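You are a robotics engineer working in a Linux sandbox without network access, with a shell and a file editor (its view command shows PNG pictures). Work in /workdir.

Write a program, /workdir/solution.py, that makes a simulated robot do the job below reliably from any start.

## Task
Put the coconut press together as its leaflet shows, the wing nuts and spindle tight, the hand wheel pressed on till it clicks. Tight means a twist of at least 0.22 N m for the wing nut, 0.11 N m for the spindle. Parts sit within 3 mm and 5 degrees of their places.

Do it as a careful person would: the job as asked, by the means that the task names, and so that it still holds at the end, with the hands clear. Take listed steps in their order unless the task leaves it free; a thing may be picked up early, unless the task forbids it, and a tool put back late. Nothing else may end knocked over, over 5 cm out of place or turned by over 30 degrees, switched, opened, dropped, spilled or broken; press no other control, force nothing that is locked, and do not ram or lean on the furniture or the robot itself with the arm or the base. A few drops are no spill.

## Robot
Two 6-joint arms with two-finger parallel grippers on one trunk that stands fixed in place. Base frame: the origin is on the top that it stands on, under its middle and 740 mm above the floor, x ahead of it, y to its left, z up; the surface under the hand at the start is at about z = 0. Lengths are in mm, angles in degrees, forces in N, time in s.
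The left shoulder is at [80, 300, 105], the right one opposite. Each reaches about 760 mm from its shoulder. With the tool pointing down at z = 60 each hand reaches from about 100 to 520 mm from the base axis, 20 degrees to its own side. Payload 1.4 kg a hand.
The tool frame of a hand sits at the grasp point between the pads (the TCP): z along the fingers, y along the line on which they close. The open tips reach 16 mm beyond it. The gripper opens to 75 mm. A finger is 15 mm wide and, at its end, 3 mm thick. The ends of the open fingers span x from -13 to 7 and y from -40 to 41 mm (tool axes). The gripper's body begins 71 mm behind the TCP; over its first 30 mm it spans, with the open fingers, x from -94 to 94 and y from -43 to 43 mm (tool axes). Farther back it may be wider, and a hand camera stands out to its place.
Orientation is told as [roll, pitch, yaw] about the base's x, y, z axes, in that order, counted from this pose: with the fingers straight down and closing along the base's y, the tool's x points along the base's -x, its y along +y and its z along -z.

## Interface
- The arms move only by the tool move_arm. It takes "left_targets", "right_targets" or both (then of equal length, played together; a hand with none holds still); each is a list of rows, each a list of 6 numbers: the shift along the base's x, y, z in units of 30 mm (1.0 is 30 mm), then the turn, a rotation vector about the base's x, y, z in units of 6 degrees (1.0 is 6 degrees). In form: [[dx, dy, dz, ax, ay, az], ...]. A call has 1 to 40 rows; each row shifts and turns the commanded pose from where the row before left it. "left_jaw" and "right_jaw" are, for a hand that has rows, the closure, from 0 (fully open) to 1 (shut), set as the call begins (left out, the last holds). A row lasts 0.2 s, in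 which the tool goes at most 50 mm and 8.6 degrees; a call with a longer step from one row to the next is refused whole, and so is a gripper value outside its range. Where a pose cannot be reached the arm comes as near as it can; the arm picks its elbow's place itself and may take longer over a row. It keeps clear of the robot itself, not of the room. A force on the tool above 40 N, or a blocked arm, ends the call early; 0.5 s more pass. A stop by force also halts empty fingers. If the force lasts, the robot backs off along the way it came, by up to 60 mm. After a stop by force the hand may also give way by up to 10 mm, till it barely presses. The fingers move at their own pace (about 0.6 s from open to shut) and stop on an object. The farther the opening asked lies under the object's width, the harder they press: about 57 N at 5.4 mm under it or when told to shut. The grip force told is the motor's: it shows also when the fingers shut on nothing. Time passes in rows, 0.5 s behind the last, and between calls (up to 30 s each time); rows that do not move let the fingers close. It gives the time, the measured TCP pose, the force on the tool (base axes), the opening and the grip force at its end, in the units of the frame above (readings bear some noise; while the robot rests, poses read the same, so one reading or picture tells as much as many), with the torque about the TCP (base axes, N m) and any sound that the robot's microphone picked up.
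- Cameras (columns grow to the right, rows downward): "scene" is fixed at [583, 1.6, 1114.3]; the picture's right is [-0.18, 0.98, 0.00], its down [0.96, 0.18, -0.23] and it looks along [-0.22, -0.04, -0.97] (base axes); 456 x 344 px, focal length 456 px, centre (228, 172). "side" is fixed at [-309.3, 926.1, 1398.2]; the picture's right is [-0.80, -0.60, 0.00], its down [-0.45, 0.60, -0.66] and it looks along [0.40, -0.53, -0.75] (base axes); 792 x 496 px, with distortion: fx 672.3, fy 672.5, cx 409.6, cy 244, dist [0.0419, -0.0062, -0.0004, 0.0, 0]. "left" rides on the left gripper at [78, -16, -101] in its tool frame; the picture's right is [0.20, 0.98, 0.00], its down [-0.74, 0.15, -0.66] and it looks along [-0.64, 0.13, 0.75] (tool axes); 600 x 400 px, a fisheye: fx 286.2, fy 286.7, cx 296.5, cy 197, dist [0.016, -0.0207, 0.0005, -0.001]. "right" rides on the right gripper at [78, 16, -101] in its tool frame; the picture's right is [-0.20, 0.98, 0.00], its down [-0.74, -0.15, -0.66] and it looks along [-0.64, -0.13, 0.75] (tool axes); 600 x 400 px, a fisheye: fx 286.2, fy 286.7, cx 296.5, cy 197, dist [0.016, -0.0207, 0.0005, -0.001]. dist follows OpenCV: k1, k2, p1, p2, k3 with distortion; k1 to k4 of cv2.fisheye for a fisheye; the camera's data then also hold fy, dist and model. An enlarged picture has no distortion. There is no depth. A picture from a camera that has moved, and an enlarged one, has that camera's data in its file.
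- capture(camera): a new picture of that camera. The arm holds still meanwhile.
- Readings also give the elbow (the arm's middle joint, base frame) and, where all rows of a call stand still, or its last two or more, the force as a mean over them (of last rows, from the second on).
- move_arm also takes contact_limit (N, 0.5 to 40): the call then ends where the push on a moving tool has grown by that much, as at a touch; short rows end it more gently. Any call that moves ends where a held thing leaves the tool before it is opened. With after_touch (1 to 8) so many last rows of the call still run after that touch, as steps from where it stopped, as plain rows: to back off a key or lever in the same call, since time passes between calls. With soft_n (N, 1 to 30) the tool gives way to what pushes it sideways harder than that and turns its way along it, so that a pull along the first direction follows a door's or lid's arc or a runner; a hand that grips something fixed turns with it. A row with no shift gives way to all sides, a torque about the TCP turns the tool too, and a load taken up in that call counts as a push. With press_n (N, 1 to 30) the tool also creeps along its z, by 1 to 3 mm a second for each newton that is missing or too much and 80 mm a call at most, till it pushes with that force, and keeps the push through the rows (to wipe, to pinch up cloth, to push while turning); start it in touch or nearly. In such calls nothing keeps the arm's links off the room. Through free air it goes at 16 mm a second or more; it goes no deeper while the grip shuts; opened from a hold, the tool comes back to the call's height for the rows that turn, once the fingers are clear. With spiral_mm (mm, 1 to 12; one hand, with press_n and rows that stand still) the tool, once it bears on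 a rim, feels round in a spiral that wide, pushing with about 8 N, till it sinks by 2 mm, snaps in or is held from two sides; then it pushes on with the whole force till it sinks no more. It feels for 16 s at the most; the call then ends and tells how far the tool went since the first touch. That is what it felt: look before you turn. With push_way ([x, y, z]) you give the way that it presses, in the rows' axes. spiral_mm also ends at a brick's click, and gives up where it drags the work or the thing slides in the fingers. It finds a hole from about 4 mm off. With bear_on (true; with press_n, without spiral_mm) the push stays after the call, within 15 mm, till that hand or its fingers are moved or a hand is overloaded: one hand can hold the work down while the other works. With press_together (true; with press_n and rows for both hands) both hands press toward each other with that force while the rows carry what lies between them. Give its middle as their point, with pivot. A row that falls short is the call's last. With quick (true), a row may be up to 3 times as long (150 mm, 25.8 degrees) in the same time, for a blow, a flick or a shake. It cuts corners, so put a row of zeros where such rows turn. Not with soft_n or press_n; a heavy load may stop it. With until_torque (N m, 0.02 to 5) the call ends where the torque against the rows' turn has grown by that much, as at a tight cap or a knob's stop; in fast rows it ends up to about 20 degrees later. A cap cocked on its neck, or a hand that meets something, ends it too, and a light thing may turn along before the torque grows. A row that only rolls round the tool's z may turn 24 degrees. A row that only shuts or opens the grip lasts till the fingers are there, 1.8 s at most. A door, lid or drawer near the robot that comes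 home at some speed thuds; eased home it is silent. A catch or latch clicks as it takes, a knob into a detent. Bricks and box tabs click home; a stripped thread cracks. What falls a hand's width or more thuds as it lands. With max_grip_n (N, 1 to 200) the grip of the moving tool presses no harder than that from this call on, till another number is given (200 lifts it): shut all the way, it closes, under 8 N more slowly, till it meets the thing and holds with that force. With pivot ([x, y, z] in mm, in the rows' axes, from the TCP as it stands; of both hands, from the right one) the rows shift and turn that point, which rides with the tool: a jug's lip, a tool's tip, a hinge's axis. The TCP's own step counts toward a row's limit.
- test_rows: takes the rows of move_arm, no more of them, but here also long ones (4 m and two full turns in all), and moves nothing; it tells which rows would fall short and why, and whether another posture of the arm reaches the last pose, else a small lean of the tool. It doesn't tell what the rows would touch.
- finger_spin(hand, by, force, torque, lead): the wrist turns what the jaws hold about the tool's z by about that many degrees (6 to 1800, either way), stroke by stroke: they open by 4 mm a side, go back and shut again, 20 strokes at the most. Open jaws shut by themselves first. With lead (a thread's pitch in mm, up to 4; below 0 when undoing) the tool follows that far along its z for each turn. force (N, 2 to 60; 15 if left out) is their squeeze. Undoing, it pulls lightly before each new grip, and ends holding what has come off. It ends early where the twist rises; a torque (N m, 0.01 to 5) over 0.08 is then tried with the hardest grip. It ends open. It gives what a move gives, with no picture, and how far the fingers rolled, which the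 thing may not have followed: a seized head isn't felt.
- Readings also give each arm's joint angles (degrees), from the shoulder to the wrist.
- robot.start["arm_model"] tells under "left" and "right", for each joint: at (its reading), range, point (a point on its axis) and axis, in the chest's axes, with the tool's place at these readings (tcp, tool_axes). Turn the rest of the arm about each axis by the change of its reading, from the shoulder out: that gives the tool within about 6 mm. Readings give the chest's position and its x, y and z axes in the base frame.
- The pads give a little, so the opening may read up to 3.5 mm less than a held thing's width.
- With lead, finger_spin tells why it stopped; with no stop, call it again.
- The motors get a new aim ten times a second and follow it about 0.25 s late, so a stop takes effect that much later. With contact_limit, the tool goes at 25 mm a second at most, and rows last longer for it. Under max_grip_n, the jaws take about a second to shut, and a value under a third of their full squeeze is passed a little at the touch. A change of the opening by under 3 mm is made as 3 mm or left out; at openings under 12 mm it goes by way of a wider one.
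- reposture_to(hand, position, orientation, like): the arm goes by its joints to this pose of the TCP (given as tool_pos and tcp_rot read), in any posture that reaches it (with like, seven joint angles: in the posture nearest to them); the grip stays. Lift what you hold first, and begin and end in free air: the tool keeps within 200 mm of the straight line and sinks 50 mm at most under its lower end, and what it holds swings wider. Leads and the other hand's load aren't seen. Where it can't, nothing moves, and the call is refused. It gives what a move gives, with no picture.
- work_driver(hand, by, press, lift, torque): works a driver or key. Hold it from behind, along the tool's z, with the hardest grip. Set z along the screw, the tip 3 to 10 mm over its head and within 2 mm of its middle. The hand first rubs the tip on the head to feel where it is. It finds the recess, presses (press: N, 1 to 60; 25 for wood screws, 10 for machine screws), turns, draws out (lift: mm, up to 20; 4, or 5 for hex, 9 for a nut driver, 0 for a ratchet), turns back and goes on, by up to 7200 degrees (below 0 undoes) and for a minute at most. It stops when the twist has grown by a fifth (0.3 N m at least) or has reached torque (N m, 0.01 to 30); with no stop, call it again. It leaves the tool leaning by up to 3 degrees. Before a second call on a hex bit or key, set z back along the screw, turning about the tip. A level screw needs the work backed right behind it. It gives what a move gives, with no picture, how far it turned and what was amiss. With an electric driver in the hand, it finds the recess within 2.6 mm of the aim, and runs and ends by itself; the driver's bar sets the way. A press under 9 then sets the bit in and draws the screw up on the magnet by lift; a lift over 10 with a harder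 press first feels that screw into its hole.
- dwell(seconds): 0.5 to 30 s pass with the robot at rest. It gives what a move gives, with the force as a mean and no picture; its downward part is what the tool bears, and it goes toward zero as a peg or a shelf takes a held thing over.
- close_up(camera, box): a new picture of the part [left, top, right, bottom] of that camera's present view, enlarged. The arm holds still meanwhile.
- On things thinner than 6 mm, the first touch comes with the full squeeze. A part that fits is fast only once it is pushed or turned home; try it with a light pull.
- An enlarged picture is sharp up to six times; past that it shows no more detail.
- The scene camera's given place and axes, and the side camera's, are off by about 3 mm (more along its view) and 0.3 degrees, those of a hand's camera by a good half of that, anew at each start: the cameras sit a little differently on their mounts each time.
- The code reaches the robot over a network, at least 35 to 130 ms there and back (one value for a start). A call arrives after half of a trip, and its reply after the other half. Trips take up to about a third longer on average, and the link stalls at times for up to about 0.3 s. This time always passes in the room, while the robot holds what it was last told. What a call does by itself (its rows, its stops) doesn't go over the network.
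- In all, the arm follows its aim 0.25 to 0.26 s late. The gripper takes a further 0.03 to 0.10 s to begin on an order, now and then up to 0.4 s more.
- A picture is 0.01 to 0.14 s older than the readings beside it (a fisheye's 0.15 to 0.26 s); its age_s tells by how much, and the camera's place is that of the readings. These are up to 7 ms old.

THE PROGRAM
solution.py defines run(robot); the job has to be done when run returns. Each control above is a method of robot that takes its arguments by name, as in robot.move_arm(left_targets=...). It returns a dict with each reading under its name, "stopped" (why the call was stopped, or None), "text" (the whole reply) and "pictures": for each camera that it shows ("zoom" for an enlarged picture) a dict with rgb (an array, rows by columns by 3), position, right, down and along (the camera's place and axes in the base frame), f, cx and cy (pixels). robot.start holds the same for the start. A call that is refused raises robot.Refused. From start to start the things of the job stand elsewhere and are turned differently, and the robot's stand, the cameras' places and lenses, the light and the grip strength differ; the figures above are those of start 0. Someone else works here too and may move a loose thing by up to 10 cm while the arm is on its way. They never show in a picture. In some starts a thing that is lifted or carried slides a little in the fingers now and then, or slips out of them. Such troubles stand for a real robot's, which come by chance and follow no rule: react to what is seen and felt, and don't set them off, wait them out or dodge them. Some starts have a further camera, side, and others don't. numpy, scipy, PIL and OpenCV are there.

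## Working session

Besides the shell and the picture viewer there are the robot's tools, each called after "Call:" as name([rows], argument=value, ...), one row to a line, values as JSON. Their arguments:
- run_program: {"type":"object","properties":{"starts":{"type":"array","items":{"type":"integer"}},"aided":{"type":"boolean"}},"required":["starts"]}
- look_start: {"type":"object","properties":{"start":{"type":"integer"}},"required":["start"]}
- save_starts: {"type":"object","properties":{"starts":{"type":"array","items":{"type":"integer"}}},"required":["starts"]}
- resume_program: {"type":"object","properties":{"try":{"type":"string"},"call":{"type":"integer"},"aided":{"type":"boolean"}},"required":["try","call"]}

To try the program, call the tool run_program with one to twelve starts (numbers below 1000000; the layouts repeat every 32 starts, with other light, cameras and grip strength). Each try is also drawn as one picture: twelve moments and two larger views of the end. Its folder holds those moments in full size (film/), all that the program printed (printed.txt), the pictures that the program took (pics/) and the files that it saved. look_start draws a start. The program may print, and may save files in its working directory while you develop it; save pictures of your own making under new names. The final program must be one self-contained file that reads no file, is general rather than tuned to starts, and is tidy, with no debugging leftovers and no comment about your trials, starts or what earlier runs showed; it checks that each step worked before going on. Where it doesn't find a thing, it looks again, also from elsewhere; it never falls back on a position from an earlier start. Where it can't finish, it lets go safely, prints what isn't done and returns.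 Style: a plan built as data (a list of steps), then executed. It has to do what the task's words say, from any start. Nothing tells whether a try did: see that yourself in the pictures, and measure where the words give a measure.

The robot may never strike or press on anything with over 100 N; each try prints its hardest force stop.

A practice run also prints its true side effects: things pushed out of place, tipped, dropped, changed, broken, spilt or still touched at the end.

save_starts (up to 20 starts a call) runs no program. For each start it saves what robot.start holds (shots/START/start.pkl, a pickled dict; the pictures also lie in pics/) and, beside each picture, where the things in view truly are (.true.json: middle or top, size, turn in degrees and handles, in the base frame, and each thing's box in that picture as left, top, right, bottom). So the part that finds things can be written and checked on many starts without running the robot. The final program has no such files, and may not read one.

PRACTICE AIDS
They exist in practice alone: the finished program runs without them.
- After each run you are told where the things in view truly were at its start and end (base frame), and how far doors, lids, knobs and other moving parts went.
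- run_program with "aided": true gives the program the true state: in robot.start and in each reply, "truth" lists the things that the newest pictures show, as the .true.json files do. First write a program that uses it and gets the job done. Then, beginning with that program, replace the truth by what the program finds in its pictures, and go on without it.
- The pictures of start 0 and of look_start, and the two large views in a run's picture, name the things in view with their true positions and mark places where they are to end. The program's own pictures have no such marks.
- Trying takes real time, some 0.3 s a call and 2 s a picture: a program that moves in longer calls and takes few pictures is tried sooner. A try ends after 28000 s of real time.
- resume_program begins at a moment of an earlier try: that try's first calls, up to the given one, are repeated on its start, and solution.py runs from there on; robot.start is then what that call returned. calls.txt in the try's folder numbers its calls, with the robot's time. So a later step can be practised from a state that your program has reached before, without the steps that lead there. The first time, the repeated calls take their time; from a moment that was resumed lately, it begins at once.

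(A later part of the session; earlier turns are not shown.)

```bash
cd /workdir && cat src/80_moves.py src/82_fallen.py
```

```text
# ---------------------------------------------------------------- getting about, and finding things

class Scout:
    """Moves the arms through free air, and keeps the picture of the table up to date."""
    PARKINGS = ((45, 0), (0, 40), (70, 15), (20, -12))         # turns of the left and the right arm

    def __init__(self, robot):
        self.world, self.random = World(robot), np.random.default_rng(1)
        self.arms = self.world.arms

    def drive(self, arm, joints, last=None, **options):
        """Go round all that is in the way to true joint angles; last is the reading to end at."""
        route = Room(self.world, arm).route(joints, 20 if arm.calibrated else 40)
        path = [q - arm.bias for q in route]
        arm.glide(path if last is None else path[:-1] + [last], **options)

    def go(self, arm, goal, **options):
        self.drive(arm, joints_for(goal, arm.base), arm.readings_for(goal), **options)

    def go_over(self, arm, tool, lift, up=Z):
        """Bring the open hand that far over a tool frame, or as far as the arm reaches."""
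        self.go(arm, shifted(tool, min(lift, arm.headroom(tool, up)) * up), gap=arm.opening)

    def rise(self, arm, least, up=Z):
        """Go straight up by least, and farther until the hand is clear, as far as the arm reaches."""
        lifts = np.arange(5, arm.headroom(arm.pose(), up) + 1, 5)
        if len(lifts):
            tools = shifted(arm.pose(), np.outer(lifts, up))
            clear = Room(self.world, arm).clearance(joints_for(tools, arm.base))
            enough = (lifts >= least) & (clear > min(12, clear.max() - 2))
            arm.glide(arm.line(tools[enough.argmax() if enough.any() else -1]), pace=12)

    def park(self, arm, turn=None):
        turn = self.PARKINGS[0][self.arms.index(arm)] if turn is None else turn
        rest = REST + turn * np.eye(6)[0]
        if travel(arm.q + arm.bias, rest) > 60:
            self.drive(arm, rest, pace=46)

    def clear_for(self, arm):
        self.park(arm.other)

    def viewpoint(self, arm, target, distance, steep):
        """True joint angles from which the hand's camera sees the target past its fingers; None if there are none."""
        camera, room, count = inv(arm.pose()) @ arm.camera.pose(), Room(self.world, arm, alone=True), 3000
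        turn, pitch, side = self.random.uniform((-180, -80, -35), (180, 30, 35), (count, 3)).T
        R = spin(2, turn) @ spin(1, pitch) @ spin(0, side) @ DOWN
        sight = R @ unit(camera[:3, 2] - 0.25 * camera[:3, 1])
        eyes = target - distance * self.random.uniform(0.8, 1.3, (count, 1)) * sight
        q = joints_for(frame(eyes - R @ camera[:3, 3], R), arm.base)
        merit = -steep * sight[:, 2] - travel(q, arm.q) / 5000
        left = np.flatnonzero((arm.ease(q) > 8) & (sight[:, 2] < -0.4) & (np.abs(q[:, 0]) < 110))
        left = left[np.argsort(-merit[left])][:200]
        for k in left[room.clearance(q[left]) > (30 if arm.calibrated else 55)] if len(left) else ():
            if not any(shape.hides(apply(back, [target - 60 * sight[k]]), apply(back, eyes[k]))[0]
                       for shape, back, _ in room.shapes):
                return q[k]
        return None

    def face(self, target, distance, steep=1.0, arms=None):
        """Turn the camera of the nearest hand that can on a point; gives that arm, or None."""
        for arm in arms or sorted(self.arms, key=lambda arm: np.linalg.norm(arm.base - target)):
            q = self.viewpoint(arm, target, distance, steep) if arms or arm.calibrated else None
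            if q is not None:
                self.clear_for(arm)
                self.drive(arm, q, gap=OPENING)
                return arm
        return None

    def calibrate(self, arm):
        """Learn the arm's errors from views of the things near it."""
        world, views = self.world, 0
        places = sorted((thing.pose()[:3, 3] for thing in world.things.values() if thing.known),
                        key=lambda p: np.linalg.norm(p - arm.base - [300, 0, -100]))
        for target in [(world["stand"].pose()[:3, 3] + places[0]) / 2, *places[:5]]:
            if views < 2 and self.face(target, 330, arms=[arm]) and world.orient(arm):
                arm.calibrated, views = True, views + 1
                trace("calibrated", arm.name, arm.bias)
        if not arm.calibrated:
            raise Trouble(f"the {arm.name} hand's camera recognises nothing")

    def missing(self):
        return [thing for thing in self.world.things.values() if not thing.known and not thing.fallen]

    def sweep(self):
        """Search the fixed cameras' views for what is missing, with the arms parked this way and that."""
        world = self.world
        for turns_ in self.PARKINGS:
            for arm, turn in zip(self.arms, turns_):
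                self.park(arm, turn)
            for camera in world.fixed:
                world.find(camera, self.missing())
                for thing in world.things.values():
                    if thing.known and thing not in world.met[camera.name] and world.look_at(camera, thing):
                        world.met[camera.name].add(thing)
            if not self.missing():
                break
        world.note_clutter()

    def explore(self):
        """Search with a hand's camera where a missing thing is likeliest to be; gives the camera, or None."""
        world = self.world
        within = np.min([distance_from(arm.base) for arm in self.arms], axis=0) < 720
        free = Room(world, self.arms[0]).apart(np.insert(AREA, 2, 5, 2).reshape(-1, 3)).reshape(within.shape) > 5
        weight = (1 + 6 * world.odd) * (world.top & ~world.warm) * within * free
        while (hope := ndimage.gaussian_filter(world.hope * weight, 10)).max() > 0.02:
            target = AREA[np.unravel_index(hope.argmax(), hope.shape)]
            world.hope[distance_from(target) < 70] *= 0.3
            arm = self.face(np.r_[target, 0], 310)
            trace("explore", target, hope.max(), arm and arm.name, [thing.name for thing in self.missing()])
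            if arm:
                world.orient(arm)
                world.find(arm.camera, self.missing())
                return arm.camera
        return None

    def sights(self, point):
        """Hands' cameras that are turned on a point, each time from a new side."""
        for steep in (1.0, 0.0, -0.3):
            arm = self.face(point, 250, steep)
            if arm:
                self.world.orient(arm)
                yield arm.camera

    def recheck(self, thing):
        """Look at a thing from new sides; forget its place if it is not there."""
        world, loose = self.world, thing.parent is None
        thing.sure = False
        for camera in self.sights(thing.middle()):
            if loose and (not thing.known or thing.sure or world.confirm(camera, thing) is not None):
                return
            if not loose and (world.look_at(camera, thing) or 0) > 0.65:
                return
        world.lose(thing)

    def check_turn(self, thing):
        """Make sure which way a part with a sign points."""
        cameras = itertools.chain(self.world.fixed, self.sights(thing.middle()))
        if thing.kind.sign and not any(self.world.read_sign(camera, thing) for camera in cameras):
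            raise Trouble(f"it cannot be seen which way the {thing.name} points")

    def take_stock(self, looks=10):
        """See each loose thing with a hand's camera, and search for those that are missing."""
        for _ in range(looks):
            unsure = [thing for thing in self.world.things.values()
                      if thing.known and thing.parent is None and not thing.sure and thing.name != "leaflet"]
            if unsure:
                self.recheck(unsure[-1])
            elif not (self.missing() and self.explore()):
                break
        self.world.note_clutter()

    def search(self):
        """Search the whole table anew."""
        self.world.hope = np.maximum(self.world.hope, 0.3)
        self.sweep()
        self.take_stock(20)

    def begin(self):
        """Find the things, and learn the errors of cameras and arms."""
        world = self.world
        for arm in self.arms:
            world.check_mount(arm)
        world.find(world.fixed[0], [world["stand"], world["leaflet"]])
        self.sweep()
        if not world["stand"].known:
            raise Trouble("the stand is not to be found")
        for arm in self.arms:
            self.calibrate(arm)
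        self.take_stock(16)
# ---------------------------------------------------------------- parts that may lie anyhow

Sight = collections.namedtuple("Sight", "view eye screen aim")


def attitudes(kind):
    """All the ways in which a part may be turned, about 15 degrees apart."""
    return [rot(Z * heading) @ rot(Y * lean) @ rot(Z * turn) for lean in range(0, 181, 15)
            for heading in np.linspace(0, 360, int(24 * np.sin(np.radians(lean))) + 1, endpoint=False)
            for turn in np.arange(0, 360 / kind.fold if kind.fold else 1, 15)]


class Guess:
    """A frame that the middle of a shape may have, tried on one picture after another."""
    JITTER = np.diag(np.square([1.2, 1.2, 1.2, 0.5, 0.5, 0.5]))

    def __init__(self, shape, middle):
        self.shape, self.middle, self.spread, self.fits = shape, middle, np.zeros((6, 6)), []

    def pose(self):
        return self.middle @ frame(-self.shape.centre)

    def doubt(self, sight, across, along, turn):
        ray = unit(self.middle[:3, 3] - sight.eye[:3, 3])
        self.spread, self.fits = np.diag(np.repeat([across, turn], 3) ** 2), []
        self.spread[:3, :3] += along ** 2 * np.outer(ray, ray)

    def try_on(self, sight):
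        axes = np.kron(np.eye(2), sight.eye[:3, :3])
        spread = axes.T @ (self.spread + self.JITTER) @ axes
        fit = Fit(sight.view, [(self.shape, frame(-self.shape.centre))], inv(sight.eye) @ self.middle, sight.screen)
        fit.search(spread)
        fit.refine(spread)
        if fit.count > 25:
            self.fits.append(fit)
            if fit.match > 0.5:
                self.middle, self.spread = sight.eye @ fit.pose, axes @ inv(inv(spread) + fit.H) @ axes.T

    def worth(self, room):
        """The length of the edges that it explains, against its size; less if it floats or sticks in something."""
        edges = sum(fit.count * (fit.match - 0.45) * np.linalg.norm(fit.pose[:3, 3]) / fit.view.f[0] for fit in self.fits)
        skin = apply(self.pose(), self.shape.skin)
        gaps, low = room.apart(skin), skin[:, 2].min()
        slack = 3 + np.sqrt(self.spread[2, 2])
        amiss = max(min(gaps.min(), low), -low, slack) - slack + 25 * np.mean(gaps < 0.3)
        return edges / self.shape.radius * (0.2 + 0.8 * np.exp(-(amiss / 5) ** 2))


def best_guess(kind, sights, room):
    """The few best guesses from each picture are tried on all of them."""
    shape, kept = kind.shape, []
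    for sight in sights:
        back, distance = inv(sight.eye), np.linalg.norm(sight.aim - sight.eye[:3, 3])
        rough = Fit(sight.view, [(shape, frame())], back @ frame(sight.aim - shape.centre), sight.screen)
        shares = 1 + np.arange(-0.14, 0.1, 0.07)[::1 if distance < 500 else 2] * min(1, 400 / distance)
        poses = rough.guess(back[:3, :3] @ attitudes(kind), shares, 0.4 * shape.radius + 18)
        guesses, unlike = [Guess(shape, sight.eye @ pose @ frame(shape.centre)) for pose in poses[:50]], []
        for guess in guesses:
            guess.doubt(sight, 0.03 * shape.radius, distance / 25, 6.0)
            guess.try_on(sight)
        for guess in sorted(guesses, key=lambda guess: -guess.worth(room)):
            turns_ = [inv(other.middle) @ guess.middle for other in unlike]
            if all(lean_of(T) > 10 or kind.fold and abs(wrap(yaw_of(T), 360 / kind.fold)) > 10 for T in turns_):
                unlike.append(guess)
        for guess in unlike[:4]:
            guess.doubt(sight, 1.0, distance / 45, 2.0)
            for other in sorted(sights, key=lambda other: other is not sight):
                guess.try_on(other)
        kept += unlike[:4]
    return max(kept, key=lambda guess: guess.worth(room), default=None)


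class Retriever(Scout):
    """Finds a fallen part: by its colour from afar, and then by its edges from several sides."""

    def leads(self, camera, thing):
        """The places where the camera sees the colour of a lost part: (score, point)."""
        world, colour, radius = self.world, thing.kind.colours[0][0], thing.shape.radius
        beneath = [other for other in world.things.values()
                   if other.known and other.name != "leaflet" and other.kind.colours[0][0] != colour]
        survey, found = world.survey(camera, beneath), []
        shown = survey.map(colour, 16.0)
        for other in beneath:
            survey.cover_shape(other.shape, other.pose())
        shown = (shown + survey.map(colour, 16.0)) / 2 * world.top
        size = min(radius, 60) / CELL
        scores = ndimage.gaussian_filter(shown, 0.4 * size) - 0.7 * ndimage.gaussian_filter(shown, size)
        if thing.last is not None:
            scores *= 0.25 + 0.75 * np.exp(-(distance_from(thing.last) / 250) ** 2)
        for _ in range(3):
            score, place = scores.max(), AREA[np.unravel_index(scores.argmax(), scores.shape)]
            scores[distance_from(place) < max(0.8 * radius, 35)] = 0
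            for _ in range(3):
                place = np.average(AREA, (0, 1), np.dstack([shown ** 2 * (distance_from(place) < radius) + 1e-9] * 2))
            ray = np.linspace(camera.pose()[:3, 3], np.r_[place, 16], 300)
            ray = ray[ray[:, 2] < 200]
            found.append((score, ray[np.r_[Room(world, self.arms[0]).apart(ray[:-1]) < 8, True].argmax()]))
        return [lead for lead in found if lead[0] > 0.06]

    def sight_of(self, camera, thing, point):
        """A close-up of the part's colour near a point."""
        near = [at for _, at in self.leads(camera, thing) if np.linalg.norm(at - point) < 70]
        aim = (near + [point])[0]
        view = self.world.picture(camera, aim + (thing.shape.radius + 30) * np.vstack([np.eye(3), -np.eye(3)]))
        return view and Sight(view, camera.pose(), self.world.screen(camera, ()), aim)

    def make_out(self, thing, point, least):
        """See whether the part lies at a point, and how; least is the worth of a guess that will do."""
        cameras = itertools.chain(self.world.fixed, itertools.islice(self.sights(point), 2))
        sights = [sight for camera in cameras if (sight := self.sight_of(camera, thing, point))]
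        room = Room(self.world, self.arms[0], (thing,))
        guess = best_guess(thing.kind, sights, room)
        trace("make out", thing.name, point, guess and guess.worth(room), guess and guess.middle[:3, 3], guess and lean_of(guess.middle), guess and [fit.match for fit in guess.fits], fit=guess.fits[-1] if guess and guess.fits else None)
        if not guess or guess.worth(room) < least or np.median([fit.match for fit in guess.fits]) < 0.6:
            return False
        if thing.kind.reversible and guess.middle[:3, 2] @ (Z - X / 2) < 0:
            guess.middle = guess.middle @ frame(R=rot(X * 180))
        sunk = min(apply(guess.pose(), thing.shape.corners)[:, 2].min(), 0)
        thing.put(shifted(guess.pose(), -sunk * Z), [2.0] * 6, play=[3] * 6)
        thing.sure = True
        return True

    def vantages(self):
        """Cameras with one new view of the table after another."""
        for turns_ in self.PARKINGS:
            for arm, turn in zip(self.arms, turns_):
                self.park(arm, turn)
            yield self.world.fixed
            for camera in itertools.islice(iter(self.explore, None), 4):
                yield [camera]

    def retrieve(self, thing):
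        thing.fallen, tried = True, []
        self.world.ghosts.pop(thing, None)
        for cameras in self.vantages():
            leads = sorted((lead for camera in cameras for lead in self.leads(camera, thing)), key=lambda lead: -lead[0])
            trace("leads", thing.name, [np.r_[score, point] for score, point in leads])
            for score, point in leads[:3]:
                if len(tried) < 14 and sum(np.linalg.norm(point - at) < 40 for at in tried) < 2:
                    tried.append(point)
                    if self.make_out(thing, point, max(2.1 - len(tried) / 4, 1)):
                        return
```

```bash
cd /workdir && cat src/70_plan.py src/87_thread.py
```

```text
# ---------------------------------------------------------------- keeping clear, and choosing grips

class Room:
    """What one arm has to keep clear of, but for some things; extra shapes count as well.

    alone: take the other arm to be parked.
    """
    OWN = 10                                # the robot keeps its hands at least this far from the arms' feet

    def __init__(self, world, arm, but=(), extra=(), alone=False):
        self.arm = arm
        shapes = world.obstacles((*but, arm.held)) + list(extra)
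        self.shapes = [(shape, inv(pose), apply(pose, shape.centre)) for shape, pose in shapes]
        self.beware_of(arm.other.balls(PARKED[arm.other.name], arm.other.gap) if alone else arm.other.bulk())
        reach = np.vstack([AREA[world.top > 0], [(0, -410)]] + [apply(pose, shape.corners)[:, :2]
                                                                for shape, pose in world.shapes()])
        self.far, self.right = max(reach[:, 0].max(), 600) + 10, reach[:, 1].min() - 80

    def beware_of(self, balls):
        """Take these for the other arm."""
        self.other = balls[balls[:, 3] > 9]

    def apart(self, points):
        """How far points lie from the things and the room's walls."""
        gaps, square = np.minimum(self.far - points[:, 0], points[:, 1] - self.right), (points ** 2).sum(1)
        for shape, back, centre in self.shapes:
            near = np.flatnonzero(square - 2 * points @ centre + centre @ centre < (shape.radius + shape.NEAR) ** 2)
            margin = self.OWN * (shape is ARM_FOOT)
            gaps[near] = np.minimum(gaps[near], shape.distance(apply(back, points[near])) - margin)
        return gaps

    def gaps(self, balls):
        points = balls[..., :3].reshape(-1, 3)
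        gaps = np.minimum(points[:, 2], self.apart(points))
        near = np.flatnonzero(((points > self.other[:, :3].min(0) - 130)
                               & (points < self.other[:, :3].max(0) + 130)).all(1))
        for *centre, radius in self.other:
            gaps[near] = np.minimum(gaps[near], np.linalg.norm(points[near] - centre, axis=1) - radius - 15)
        return gaps.reshape(balls.shape[:-1]) - balls[..., 3]

    def spare(self, q, gap):
        """The arm's clearance for close work, in multiples of what each part of it needs."""
        balls = self.arm.balls(q, gap)[..., :-2, :]
        return (self.gaps(balls) / np.interp(balls[..., 3], (2, 8, 20, 46), (1.6, 4, 7, 12))).min(-1)

    def clearance(self, q):
        """The clearance in mm of the arm and its load."""
        arm = self.arm
        balls = arm.balls(q, arm.gap)[..., :-2, :]
        if arm.held:
            skin = apply(inv(arm.pose()) @ arm.held.pose(), arm.held.shape.skin)
            balls = np.concatenate([balls, placed(chain(q, arm.base)[0], np.c_[skin, np.full(len(skin), 3)])], -2)
        return self.gaps(balls).min(-1)

    def passable(self, a, b, ends, margin):
        """Is the straight way between two sets of joint angles free? Near the route's ends less room will do."""
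        q = np.linspace(a, b, int(travel(a, b) / 14) + 2)
        need = np.min([np.minimum(margin, clear - 3 + 0.15 * travel(q, end)) for end, clear in ends], axis=0)
        return (self.clearance(q) > need).all()

    def route(self, goal, margin=20):
        """True joint angles that lead from where the arm is to goal."""
        arm, random = self.arm, np.random.default_rng(0)
        start = arm.joints()
        ends = [(q, self.clearance(q)) for q in (start, goal)]
        if self.passable(start, goal, ends, margin):
            return [goal]
        for count, spread in ((60, 0.6), (160, 1.0), (300, 1.8)):
            share = random.uniform(-0.3, 1.3, (count, 1)).clip(0, 1)
            vias = start + share * (goal - start) + spread * random.normal(size=(count, 6)) * [8, 12, 14, 14, 10, 18]
            vias += spread * random.uniform(size=(count, 1)) * [0, -35, 0, 8, 0, 0]
            vias = vias.clip(LOW + arm.bias + 5, HIGH + arm.bias - 5)
            nodes = np.vstack([start, goal, vias[(self.clearance(vias) > margin) & (arm.ease(vias) > 0)]])
            lean = chain(nodes, arm.base)[0][:, 2, :3]
            cost = travel(nodes[:, None], nodes) + 40 + 300 * np.linalg.norm(lean[:, None] - lean, axis=2)
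            free = set()
            for _ in range(6 * count):
                length, before = dijkstra(cost, indices=1, return_predecessors=True)
                if np.isinf(length[0]):
                    break
                legs = [(0, before[0])]
                while legs[-1][1] != 1:
                    legs.append((legs[-1][1], before[legs[-1][1]]))
                for i, j in legs:
                    if (i, j) not in free and not self.passable(nodes[i], nodes[j], ends, margin):
                        cost[i, j] = cost[j, i] = 0
                        break
                    free.add((i, j))
                else:
                    return [nodes[j] for _, j in legs]
        if margin > 8:
            return self.route(goal, margin / 2)
        raise Trouble("no free way for the arm")

    def merits(self, tools, gaps, lifts, endwise=False, need=1.0):
        """How good tool poses are to work at, coming from above or else along the fingers; above zero they will do."""
        up = -tools[..., None, :3, 2] if endwise else Z
        q = joints_for(shifted(tools[..., None, :, :], np.c_[list(lifts)] * up), self.arm.base)
        merit = np.minimum((self.arm.ease(q).min(-1) - 2.5) / 14, 1)
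        for T in self.arm.barred:
            merit[np.linalg.norm((tools - T) * [1, 1, 1, 0.015], axis=(-2, -1)) < 0.3] = -1
        ease = merit.copy()
        for k, gap in itertools.product(range(len(lifts)), np.unique(gaps)):
            left = (merit > 0) & (gaps == gap)
            if left.any():
                merit[left] = np.minimum(merit[left], (self.spare(q[left][:, k], gap) - need) / 1.5)
        return np.where(merit > 0, merit + 0.3 * ease, -1)


def nearest(balls, others):
    """The least gap between a set of balls and another, or each of several others."""
    square = ((others[..., None, :3] ** 2).sum(-1) - 2 * others[..., :3] @ balls[:, :3].T + (balls[:, :3] ** 2).sum(1))
    return (np.sqrt(square.clip(0)) - others[..., 3:] - balls[:, 3]).min((-2, -1))


def travel(a, b):
    """About how far the hand goes between two sets of joint angles, in mm."""
    return np.linalg.norm((a - b) * [7, 6, 5, 3.5, 3, 2], axis=-1)


PAD = np.array([-1.0, 0, 9])                # the point between the pads that a part is held at


def jaw_frames(sites, tilts, floor=None, about=None, back=0.0):
    """Tool frames in a part's frame, with the jaws leaning about their closing line.

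    sites: (x, y, direction of closing); floor: the height that the fingertips reach down to;
    about: instead of that, the height of the pads' middle; back: how far the hand stays back from there.
    """
    frames = []
    for (x, y, yaw), tilt in itertools.product(sites, tilts):
        R = rot(Z * (yaw - 90)) @ rot(-Y * tilt) @ DOWN
        z = about or floor + 7 * np.cos(np.radians(tilt)) + 7.5 * abs(np.sin(np.radians(tilt)))
        frames.append(frame([x, y, z] - R @ (PAD + back * Z), R))
    return frames


def face_pinches(x, z):
    """Tool frames in a part's frame that pinch its upper and lower face near its edge."""
    turns_ = [rot(Z * swing) @ rot(-Y * 90) @ rot(Z * roll) for swing in range(-45, 46, 15) for roll in (-90, 90)]
    return [frame([x, 0, z] - R @ PAD, R) for R in turns_]


Choice = collections.namedtuple("Choice", "merit arm grip width opening way")


class Grips:
    """Ways to take a part with a squeeze of force.

    Each family is (cost, the part's width there, the room left on each side of it, frames).
    A cost of 1 marks those that only serve to bring the part to a better place on the table.
    """

    def __init__(self, force, *families):
        self.force, self.frames = force, np.array([T for *_, frames in families for T in frames])
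        costs, self.widths, play = np.array([figures for *figures, frames in families for _ in frames]).T
        self.openings, self.firm = np.minimum(self.widths + 2 * play, OPENING), costs < 1
        self.tilts = np.degrees(np.arccos(-self.frames[:, 2, 2].clip(-1, 1)))
        self.costs = costs + self.tilts / 200

    def choice(self, merit, arm, number, grip, way=None):
        return Choice(merit, arm, grip, self.widths[number], self.openings[number], way)

    def within(self, tilt, rest):
        """Which of them can lean by less than that when the part lies at rest."""
        return np.abs(self.tilts - lean_of(rest)) < tilt


def alike(kind):
    """The turns about its z that leave a part as it is."""
    return turns(360 / kind.fold if kind.fold else 15)


def on_wall(radius, angles):
    return [(radius * np.cos(np.radians(a)), radius * np.sin(np.radians(a)), a + flip)
            for a in angles for flip in (0, 180)]


def across(*directions):
    return [(0, 0, direction) for direction in directions]


TILTS, LYING, OVER = range(-40, 61, 10), [*range(-142, -37, 15), *range(38, 143, 15)], range(60, 301, 15)
GRIPS = {
    "beaker": Grips(12, (0, 52, 9, jaw_frames(across(90), TILTS, 23)),
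                    (1, 48, 9, jaw_frames(across(90), OVER, about=13))),
    "pan": Grips(45, (0, 3, 7, jaw_frames(on_wall(64.5, range(-65, 246, 10)), range(-20, 41, 10), 7.5))),
    "sieve": Grips(30, (0, 16, 11, jaw_frames(across(90), TILTS, 8.5)), (1, 5, 6, face_pinches(36, 2.5))),
    "bag": Grips(20, (0, 23, 11, jaw_frames(across(90), TILTS, 54.5)), (1, 47, 9, face_pinches(24, 23.5))),
    "cylinder": Grips(45, (0, 3, 8, jaw_frames(on_wall(46.3, [0]), TILTS, 73)),
                      (1, 3, 8, jaw_frames(on_wall(46.3, [0]), range(-60, 61, 15), about=81)),
                      (1, 3, 8, jaw_frames(on_wall(46.3, [0]), range(120, 241, 15), about=7))),
    "piston": Grips(40, (0, 24, 11, jaw_frames(across(90), TILTS, 29.5)), (1, 26, 7, face_pinches(34, 13))),
    "crossbar": Grips(55, (0, 31.7, 9, jaw_frames(across(90), TILTS, 3)),
                      (0.2, 28.5, 9, jaw_frames(across(*range(-75, 76, 15)), TILTS, 14.3)),
                      (1, 31.7, 7, jaw_frames([(40, 0, 90), (-40, 0, 90)], range(-45, 46, 15), 3)),
                      (1, 31.7, 7, jaw_frames([(x, 0, 90) for x in (-40, 0, 40)], range(135, 226, 15), about=3)),
                      (1, 12, 7, [T for x in (-35, 35) for T in flat(x, 0, 90) @ face_pinches(4, 6)])),
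    "nut": Grips(40, (0, 20.7, 9, jaw_frames(across(90), TILTS, 3.5)),
                 (0.2, 20.7, 9, jaw_frames(across(75, 105), TILTS, 3.5)),
                 (0.5, 20.7, 10, jaw_frames(across(60, 120), TILTS, 3.5)),
                 (1, 43.6, 8, jaw_frames(across(0), range(-50, 61, 5), about=19)),
                 (1, 20.7, 9, jaw_frames(across(90), OVER, about=6, back=1)),
                 (1, 16, 9, flat(0, 0, 90) @ face_pinches(2.5, 8))),
    "spindle": Grips(50, (0, 27.6, 10, jaw_frames(across(90), [*range(-140, -29, 10), *range(30, 141, 5)], about=57)),
                     (0.5, 27.6, 5, jaw_frames(across(90), LYING, about=57)),
                     *((0.7, 13.4, 5, jaw_frames(across(90), LYING, about=z, back=4 - z / 10)) for z in (9, 20, 32))),
    "wheel": Grips(55, (0, 48.5, 9, jaw_frames(across(30), range(-40, 81, 10), about=19.5)),
                   (0.5, 54.6, 8, jaw_frames(across(0), range(-40, 81, 10), about=19.5)),
                   (1, 23, 9, jaw_frames(across(0, 30), OVER, about=3, back=1))),
}


def grips_of(thing):
    return GRIPS[thing.name.split()[-1]]
# ---------------------------------------------------------------- threads and the push fit

TURNING = {"nut": Grips(200, (0, 44, 8, jaw_frames(across(90), range(20, 71, 5), 6))),
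           "spindle": Grips(200, (0, 27.6, 9, jaw_frames(across(90), range(20, 76, 5), about=57)))}

Swing = collections.namedtuple("Swing", "merit arm grip first middle last")


class Fitter(Worker):
    """Turns parts home in strokes about the vertical, with the hand leaning as far as its reach asks."""

    def swing_for(self, arm, step):
        """The best range of headings, clockwise from the first, through which the hand can go round the part."""
        thing, grips = self.world[step.part], TURNING[step.part.split()[-1]]
        tools = frame(self.seat(step)[:3, 3]) @ turns(5) @ grips.frames[:, None]
        room = Room(self.world, arm, (thing,), alone=True)
        merits = least = room.merits(tools, grips.openings[0], (0, max(self.height(step), 0)))
        swings = []
        for count in range(1, 23):
            least = np.minimum(least, np.roll(merits, count, 1))
            worth = (least > 0) * (np.minimum(least, 0.6) + 0.1 * least + count / 15 - grips.costs[:, None] / 2)
            g, k = np.unravel_index(worth.argmax(), worth.shape)
            swings.append(Swing(worth[g, k], arm, grips.frames[g], *5 * (k - count * np.array([0, 0.5, 1]))))
        return max(swings[13:], key=lambda swing: swing.merit)

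    def heading(self, swing):
        return swing.middle + wrap(yaw_of(swing.arm.pose() @ inv(swing.grip)) - swing.middle)

    def round_part(self, step, swing, heading, lift=0.0):
        """The tool's frame about the part, at a heading."""
        return flat(*self.seat(step)[:2, 3], heading, self.world[step.part].pose()[2, 3] + lift) @ swing.grip

    def arc(self, step, swing, to, sink=0.0):
        """Readings for the way round the part to a heading, going down by sink."""
        start = self.heading(swing)
        shares = np.linspace(0, 1, int(abs(to - start) / 10) + 2)[1:]
        return [swing.arm.readings_for(self.round_part(step, swing, start + share * (to - start), -share * sink))
                for share in shares]

    def hold_heading(self, step, swing):
        """The first heading at which the jaws meet a wing nut squarely: on its hub, or on the tips of its wings."""
        thing, headings = self.world[step.part], swing.first - np.arange(0, 90, 2.0)
        off = np.abs(wrap(headings - yaw_of(thing.pose()), 180))
        return headings[np.argmax((off < 16) | (off > 81))] if thing.kind.fold else swing.first

    def take_thread(self, arm, step, tool):
        """Set the held part on its thread, turn it under a light push, and pull; true if it stays."""
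        axis, rest = frame(self.seat(step)[:3, 3]), step.turns * step.pitch
        hold = inv(axis) @ tool(0)
        turned_by = lambda turn, height: arm.readings_for(axis @ flat(0, 0, -turn, height) @ hold)
        arm.glide(arm.line(tool(rest - 7)), pace=5, free=False)
        arm.follow([turned_by(turn, rest - 7) for turn in range(0, 46, 5)], pace=15, free=False, until_torque=0.5)
        self.measure(arm, step)
        low = self.height(step)
        arm.follow([turned_by(45, height) for height in (rest, rest + 9)], pace=5, free=False, still=2)
        self.measure(arm, step)
        trace("thread", low, self.height(step), arm.force, (inv(self.seat(step)) @ arm.held.pose())[:2, 3])
        if self.height(step) > min(low + 4, rest + 4.5):
            return False
        arm.follow([turned_by(45, rest - 1)], pace=5, free=False)
        return True

    def screw(self, arm, step, tool):
        thing = arm.held
        for attempt in range(4):
            if self.take_thread(arm, step, tool):
                break
            self.align(arm, step, tool, step.gates[-1])
        else:
            raise Trouble(f"the {thing.name} does not take its thread")
        self.release(arm, self.world[step.support])
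        yaw = yaw_of(inv(self.seat(step)) @ thing.pose())
        thing.put(step.offset @ flat(0, 0, yaw, (step.turns - 0.1) * step.pitch), [0.2, 0.2, 0.5, 0.2, 0.2, 5],
                  self.world[step.support], [0, 0, 2, 0, 0, 20])

    def encircle(self, step, swing):
        """Bring the open jaws round the part to where a stroke begins."""
        arm, thing = swing.arm, self.world[step.part]
        arm.glide(self.arc(step, swing, self.hold_heading(step, swing)), pace=46, still=0)
        if not self.world.look_at(arm.camera, thing, [self.world[step.support]]):
            raise Trouble(f"the {thing.name} is not on its thread")
        arm.settle(self.round_part(step, swing, self.hold_heading(step, swing)), PAD, [2.5, 2.5, 3, 4, 4, 8], 3)

    def twist(self, arm, step):
        """The torque about the part's axis against a clockwise turn, with the joints' friction in it."""
        return arm.torque[2] + np.cross(arm.pose()[:3, 3] - self.seat(step)[:3, 3], arm.force)[2] / 1000

    def stroke(self, step, swing, gently):
        """Take the part, turn it clockwise and let go; true if the twist rose. Gently: step by step, until tight."""
        arm, thing, enough = swing.arm, self.world[step.part], 0.2 + 1.8 * step.torque
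        self.encircle(step, swing)
        start, end = self.heading(swing), swing.last
        if gently:
            arm.jaws(0, rows=1, max_grip_n=200)
            for heading in np.arange(start - 3, max(end, start - 60), -3):
                arm.follow([arm.readings_for(self.round_part(step, swing, heading))], pace=15, free=False, still=2)
                trace("twist", heading, self.heading(swing), self.twist(arm, step), arm.gap, arm.force, arm.torque)
                if self.twist(arm, step) > enough:
                    break
            risen = self.twist(arm, step) > enough
        else:
            path = self.arc(step, swing, end, (start - end) / 360 * step.pitch)
            risen = not arm.follow(path, pace=40, wait=2, still=0, free=False, gap=0, max_grip_n=200,
                                   until_torque=step.torque + 0.2) or self.twist(arm, step) > enough - 0.1
        turn = self.heading(swing) - start
        trace("stroke", thing.name, self.height(step), yaw_of(thing.pose()), start, turn, arm.gap, arm.force, self.twist(arm, step), risen)
        thing.local = nudge(thing.local, np.r_[0, 0, turn / 360 * step.pitch, 0, 0, turn])
        self.world.belief.loosen(thing.name, [0.02, 0.02, 0.08 * step.pitch, 0.02, 0.02, 15 if risen else 5])
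        arm.jaws(arm.opening, rows=1)
        return risen

    def tighten(self, step):
        thing = self.world[step.part]
        swing = max((self.swing_for(arm, step) for arm in self.arms), key=lambda swing: swing.merit)
        arm = swing.arm
        arm.opening = TURNING[step.part.split()[-1]].openings[0]
        trace("swing", arm.name, swing.merit, lean_of(DOWN @ swing.grip[:3, :3]), swing.first, swing.last)
        if swing.merit <= 0:
            self.unbar()
            raise Trouble(f"no hand can turn the {thing.name}")
        self.clear_for(arm)
        tool = self.round_part(step, swing, swing.middle)
        arm.barred.append(shifted(tool, -self.height(step) * Z))
        self.go_over(arm, tool, self.hover(thing, tool) - 15)
        self.world.orient(arm)
        self.world.look_at(arm.camera, thing, [self.world[step.support]])
        arm.glide(arm.line(self.round_part(step, swing, swing.middle)), pace=10)
        risen = tight = False
        for _ in range(int((self.height(step) / step.pitch + 1.5) * 8)):
            gently, risen = risen, self.stroke(step, swing, risen)
            tight = gently and risen
            if tight:
                break
        arm.glide(self.arc(step, swing, swing.middle), pace=46)
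        self.world.look_at(arm.camera, thing, [self.world[step.support]])
        self.rise(arm, 20)
        if not tight or self.height(step) > 2.5:
            raise Trouble(f"the {thing.name} does not get tight")
        self.unbar()
        self.world["crossbar"].play[:] = thing.play[:] = 0

    def press_on(self, arm, step, tool):
        """Push the held part down harder and harder until it clicks, turning a little in the way that tightens."""
        thing = arm.held
        self.lower(arm, step, tool)
        arm.glide(arm.line(tool(0)), pace=4, free=False, still=2)
        self.measure(arm, step)
        rest = shifted(thing.pose(), -self.height(step) * Z)
        hold = inv(thing.pose()) @ arm.pose()
        for count, force in enumerate(range(8, 66, 4)):
            q = arm.readings_for(rest @ flat(0, 0, -0.6 * min(count, 6)) @ hold)
            pushed = arm.push(q, force, inv(hold)[:3, 3])
            trace("push", force, self.height(step), arm.force, arm.torque, arm.aim - arm.q, arm.q - q, arm.heard)
            if self.clicked() or not pushed or np.linalg.norm(arm.force) > 34:
                break
        arm.push(q, 0, inv(hold)[:3, 3])
        trace("eased", self.height(step), arm.force, arm.torque, arm.q - q)
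        self.release(arm, self.world[step.support])
```

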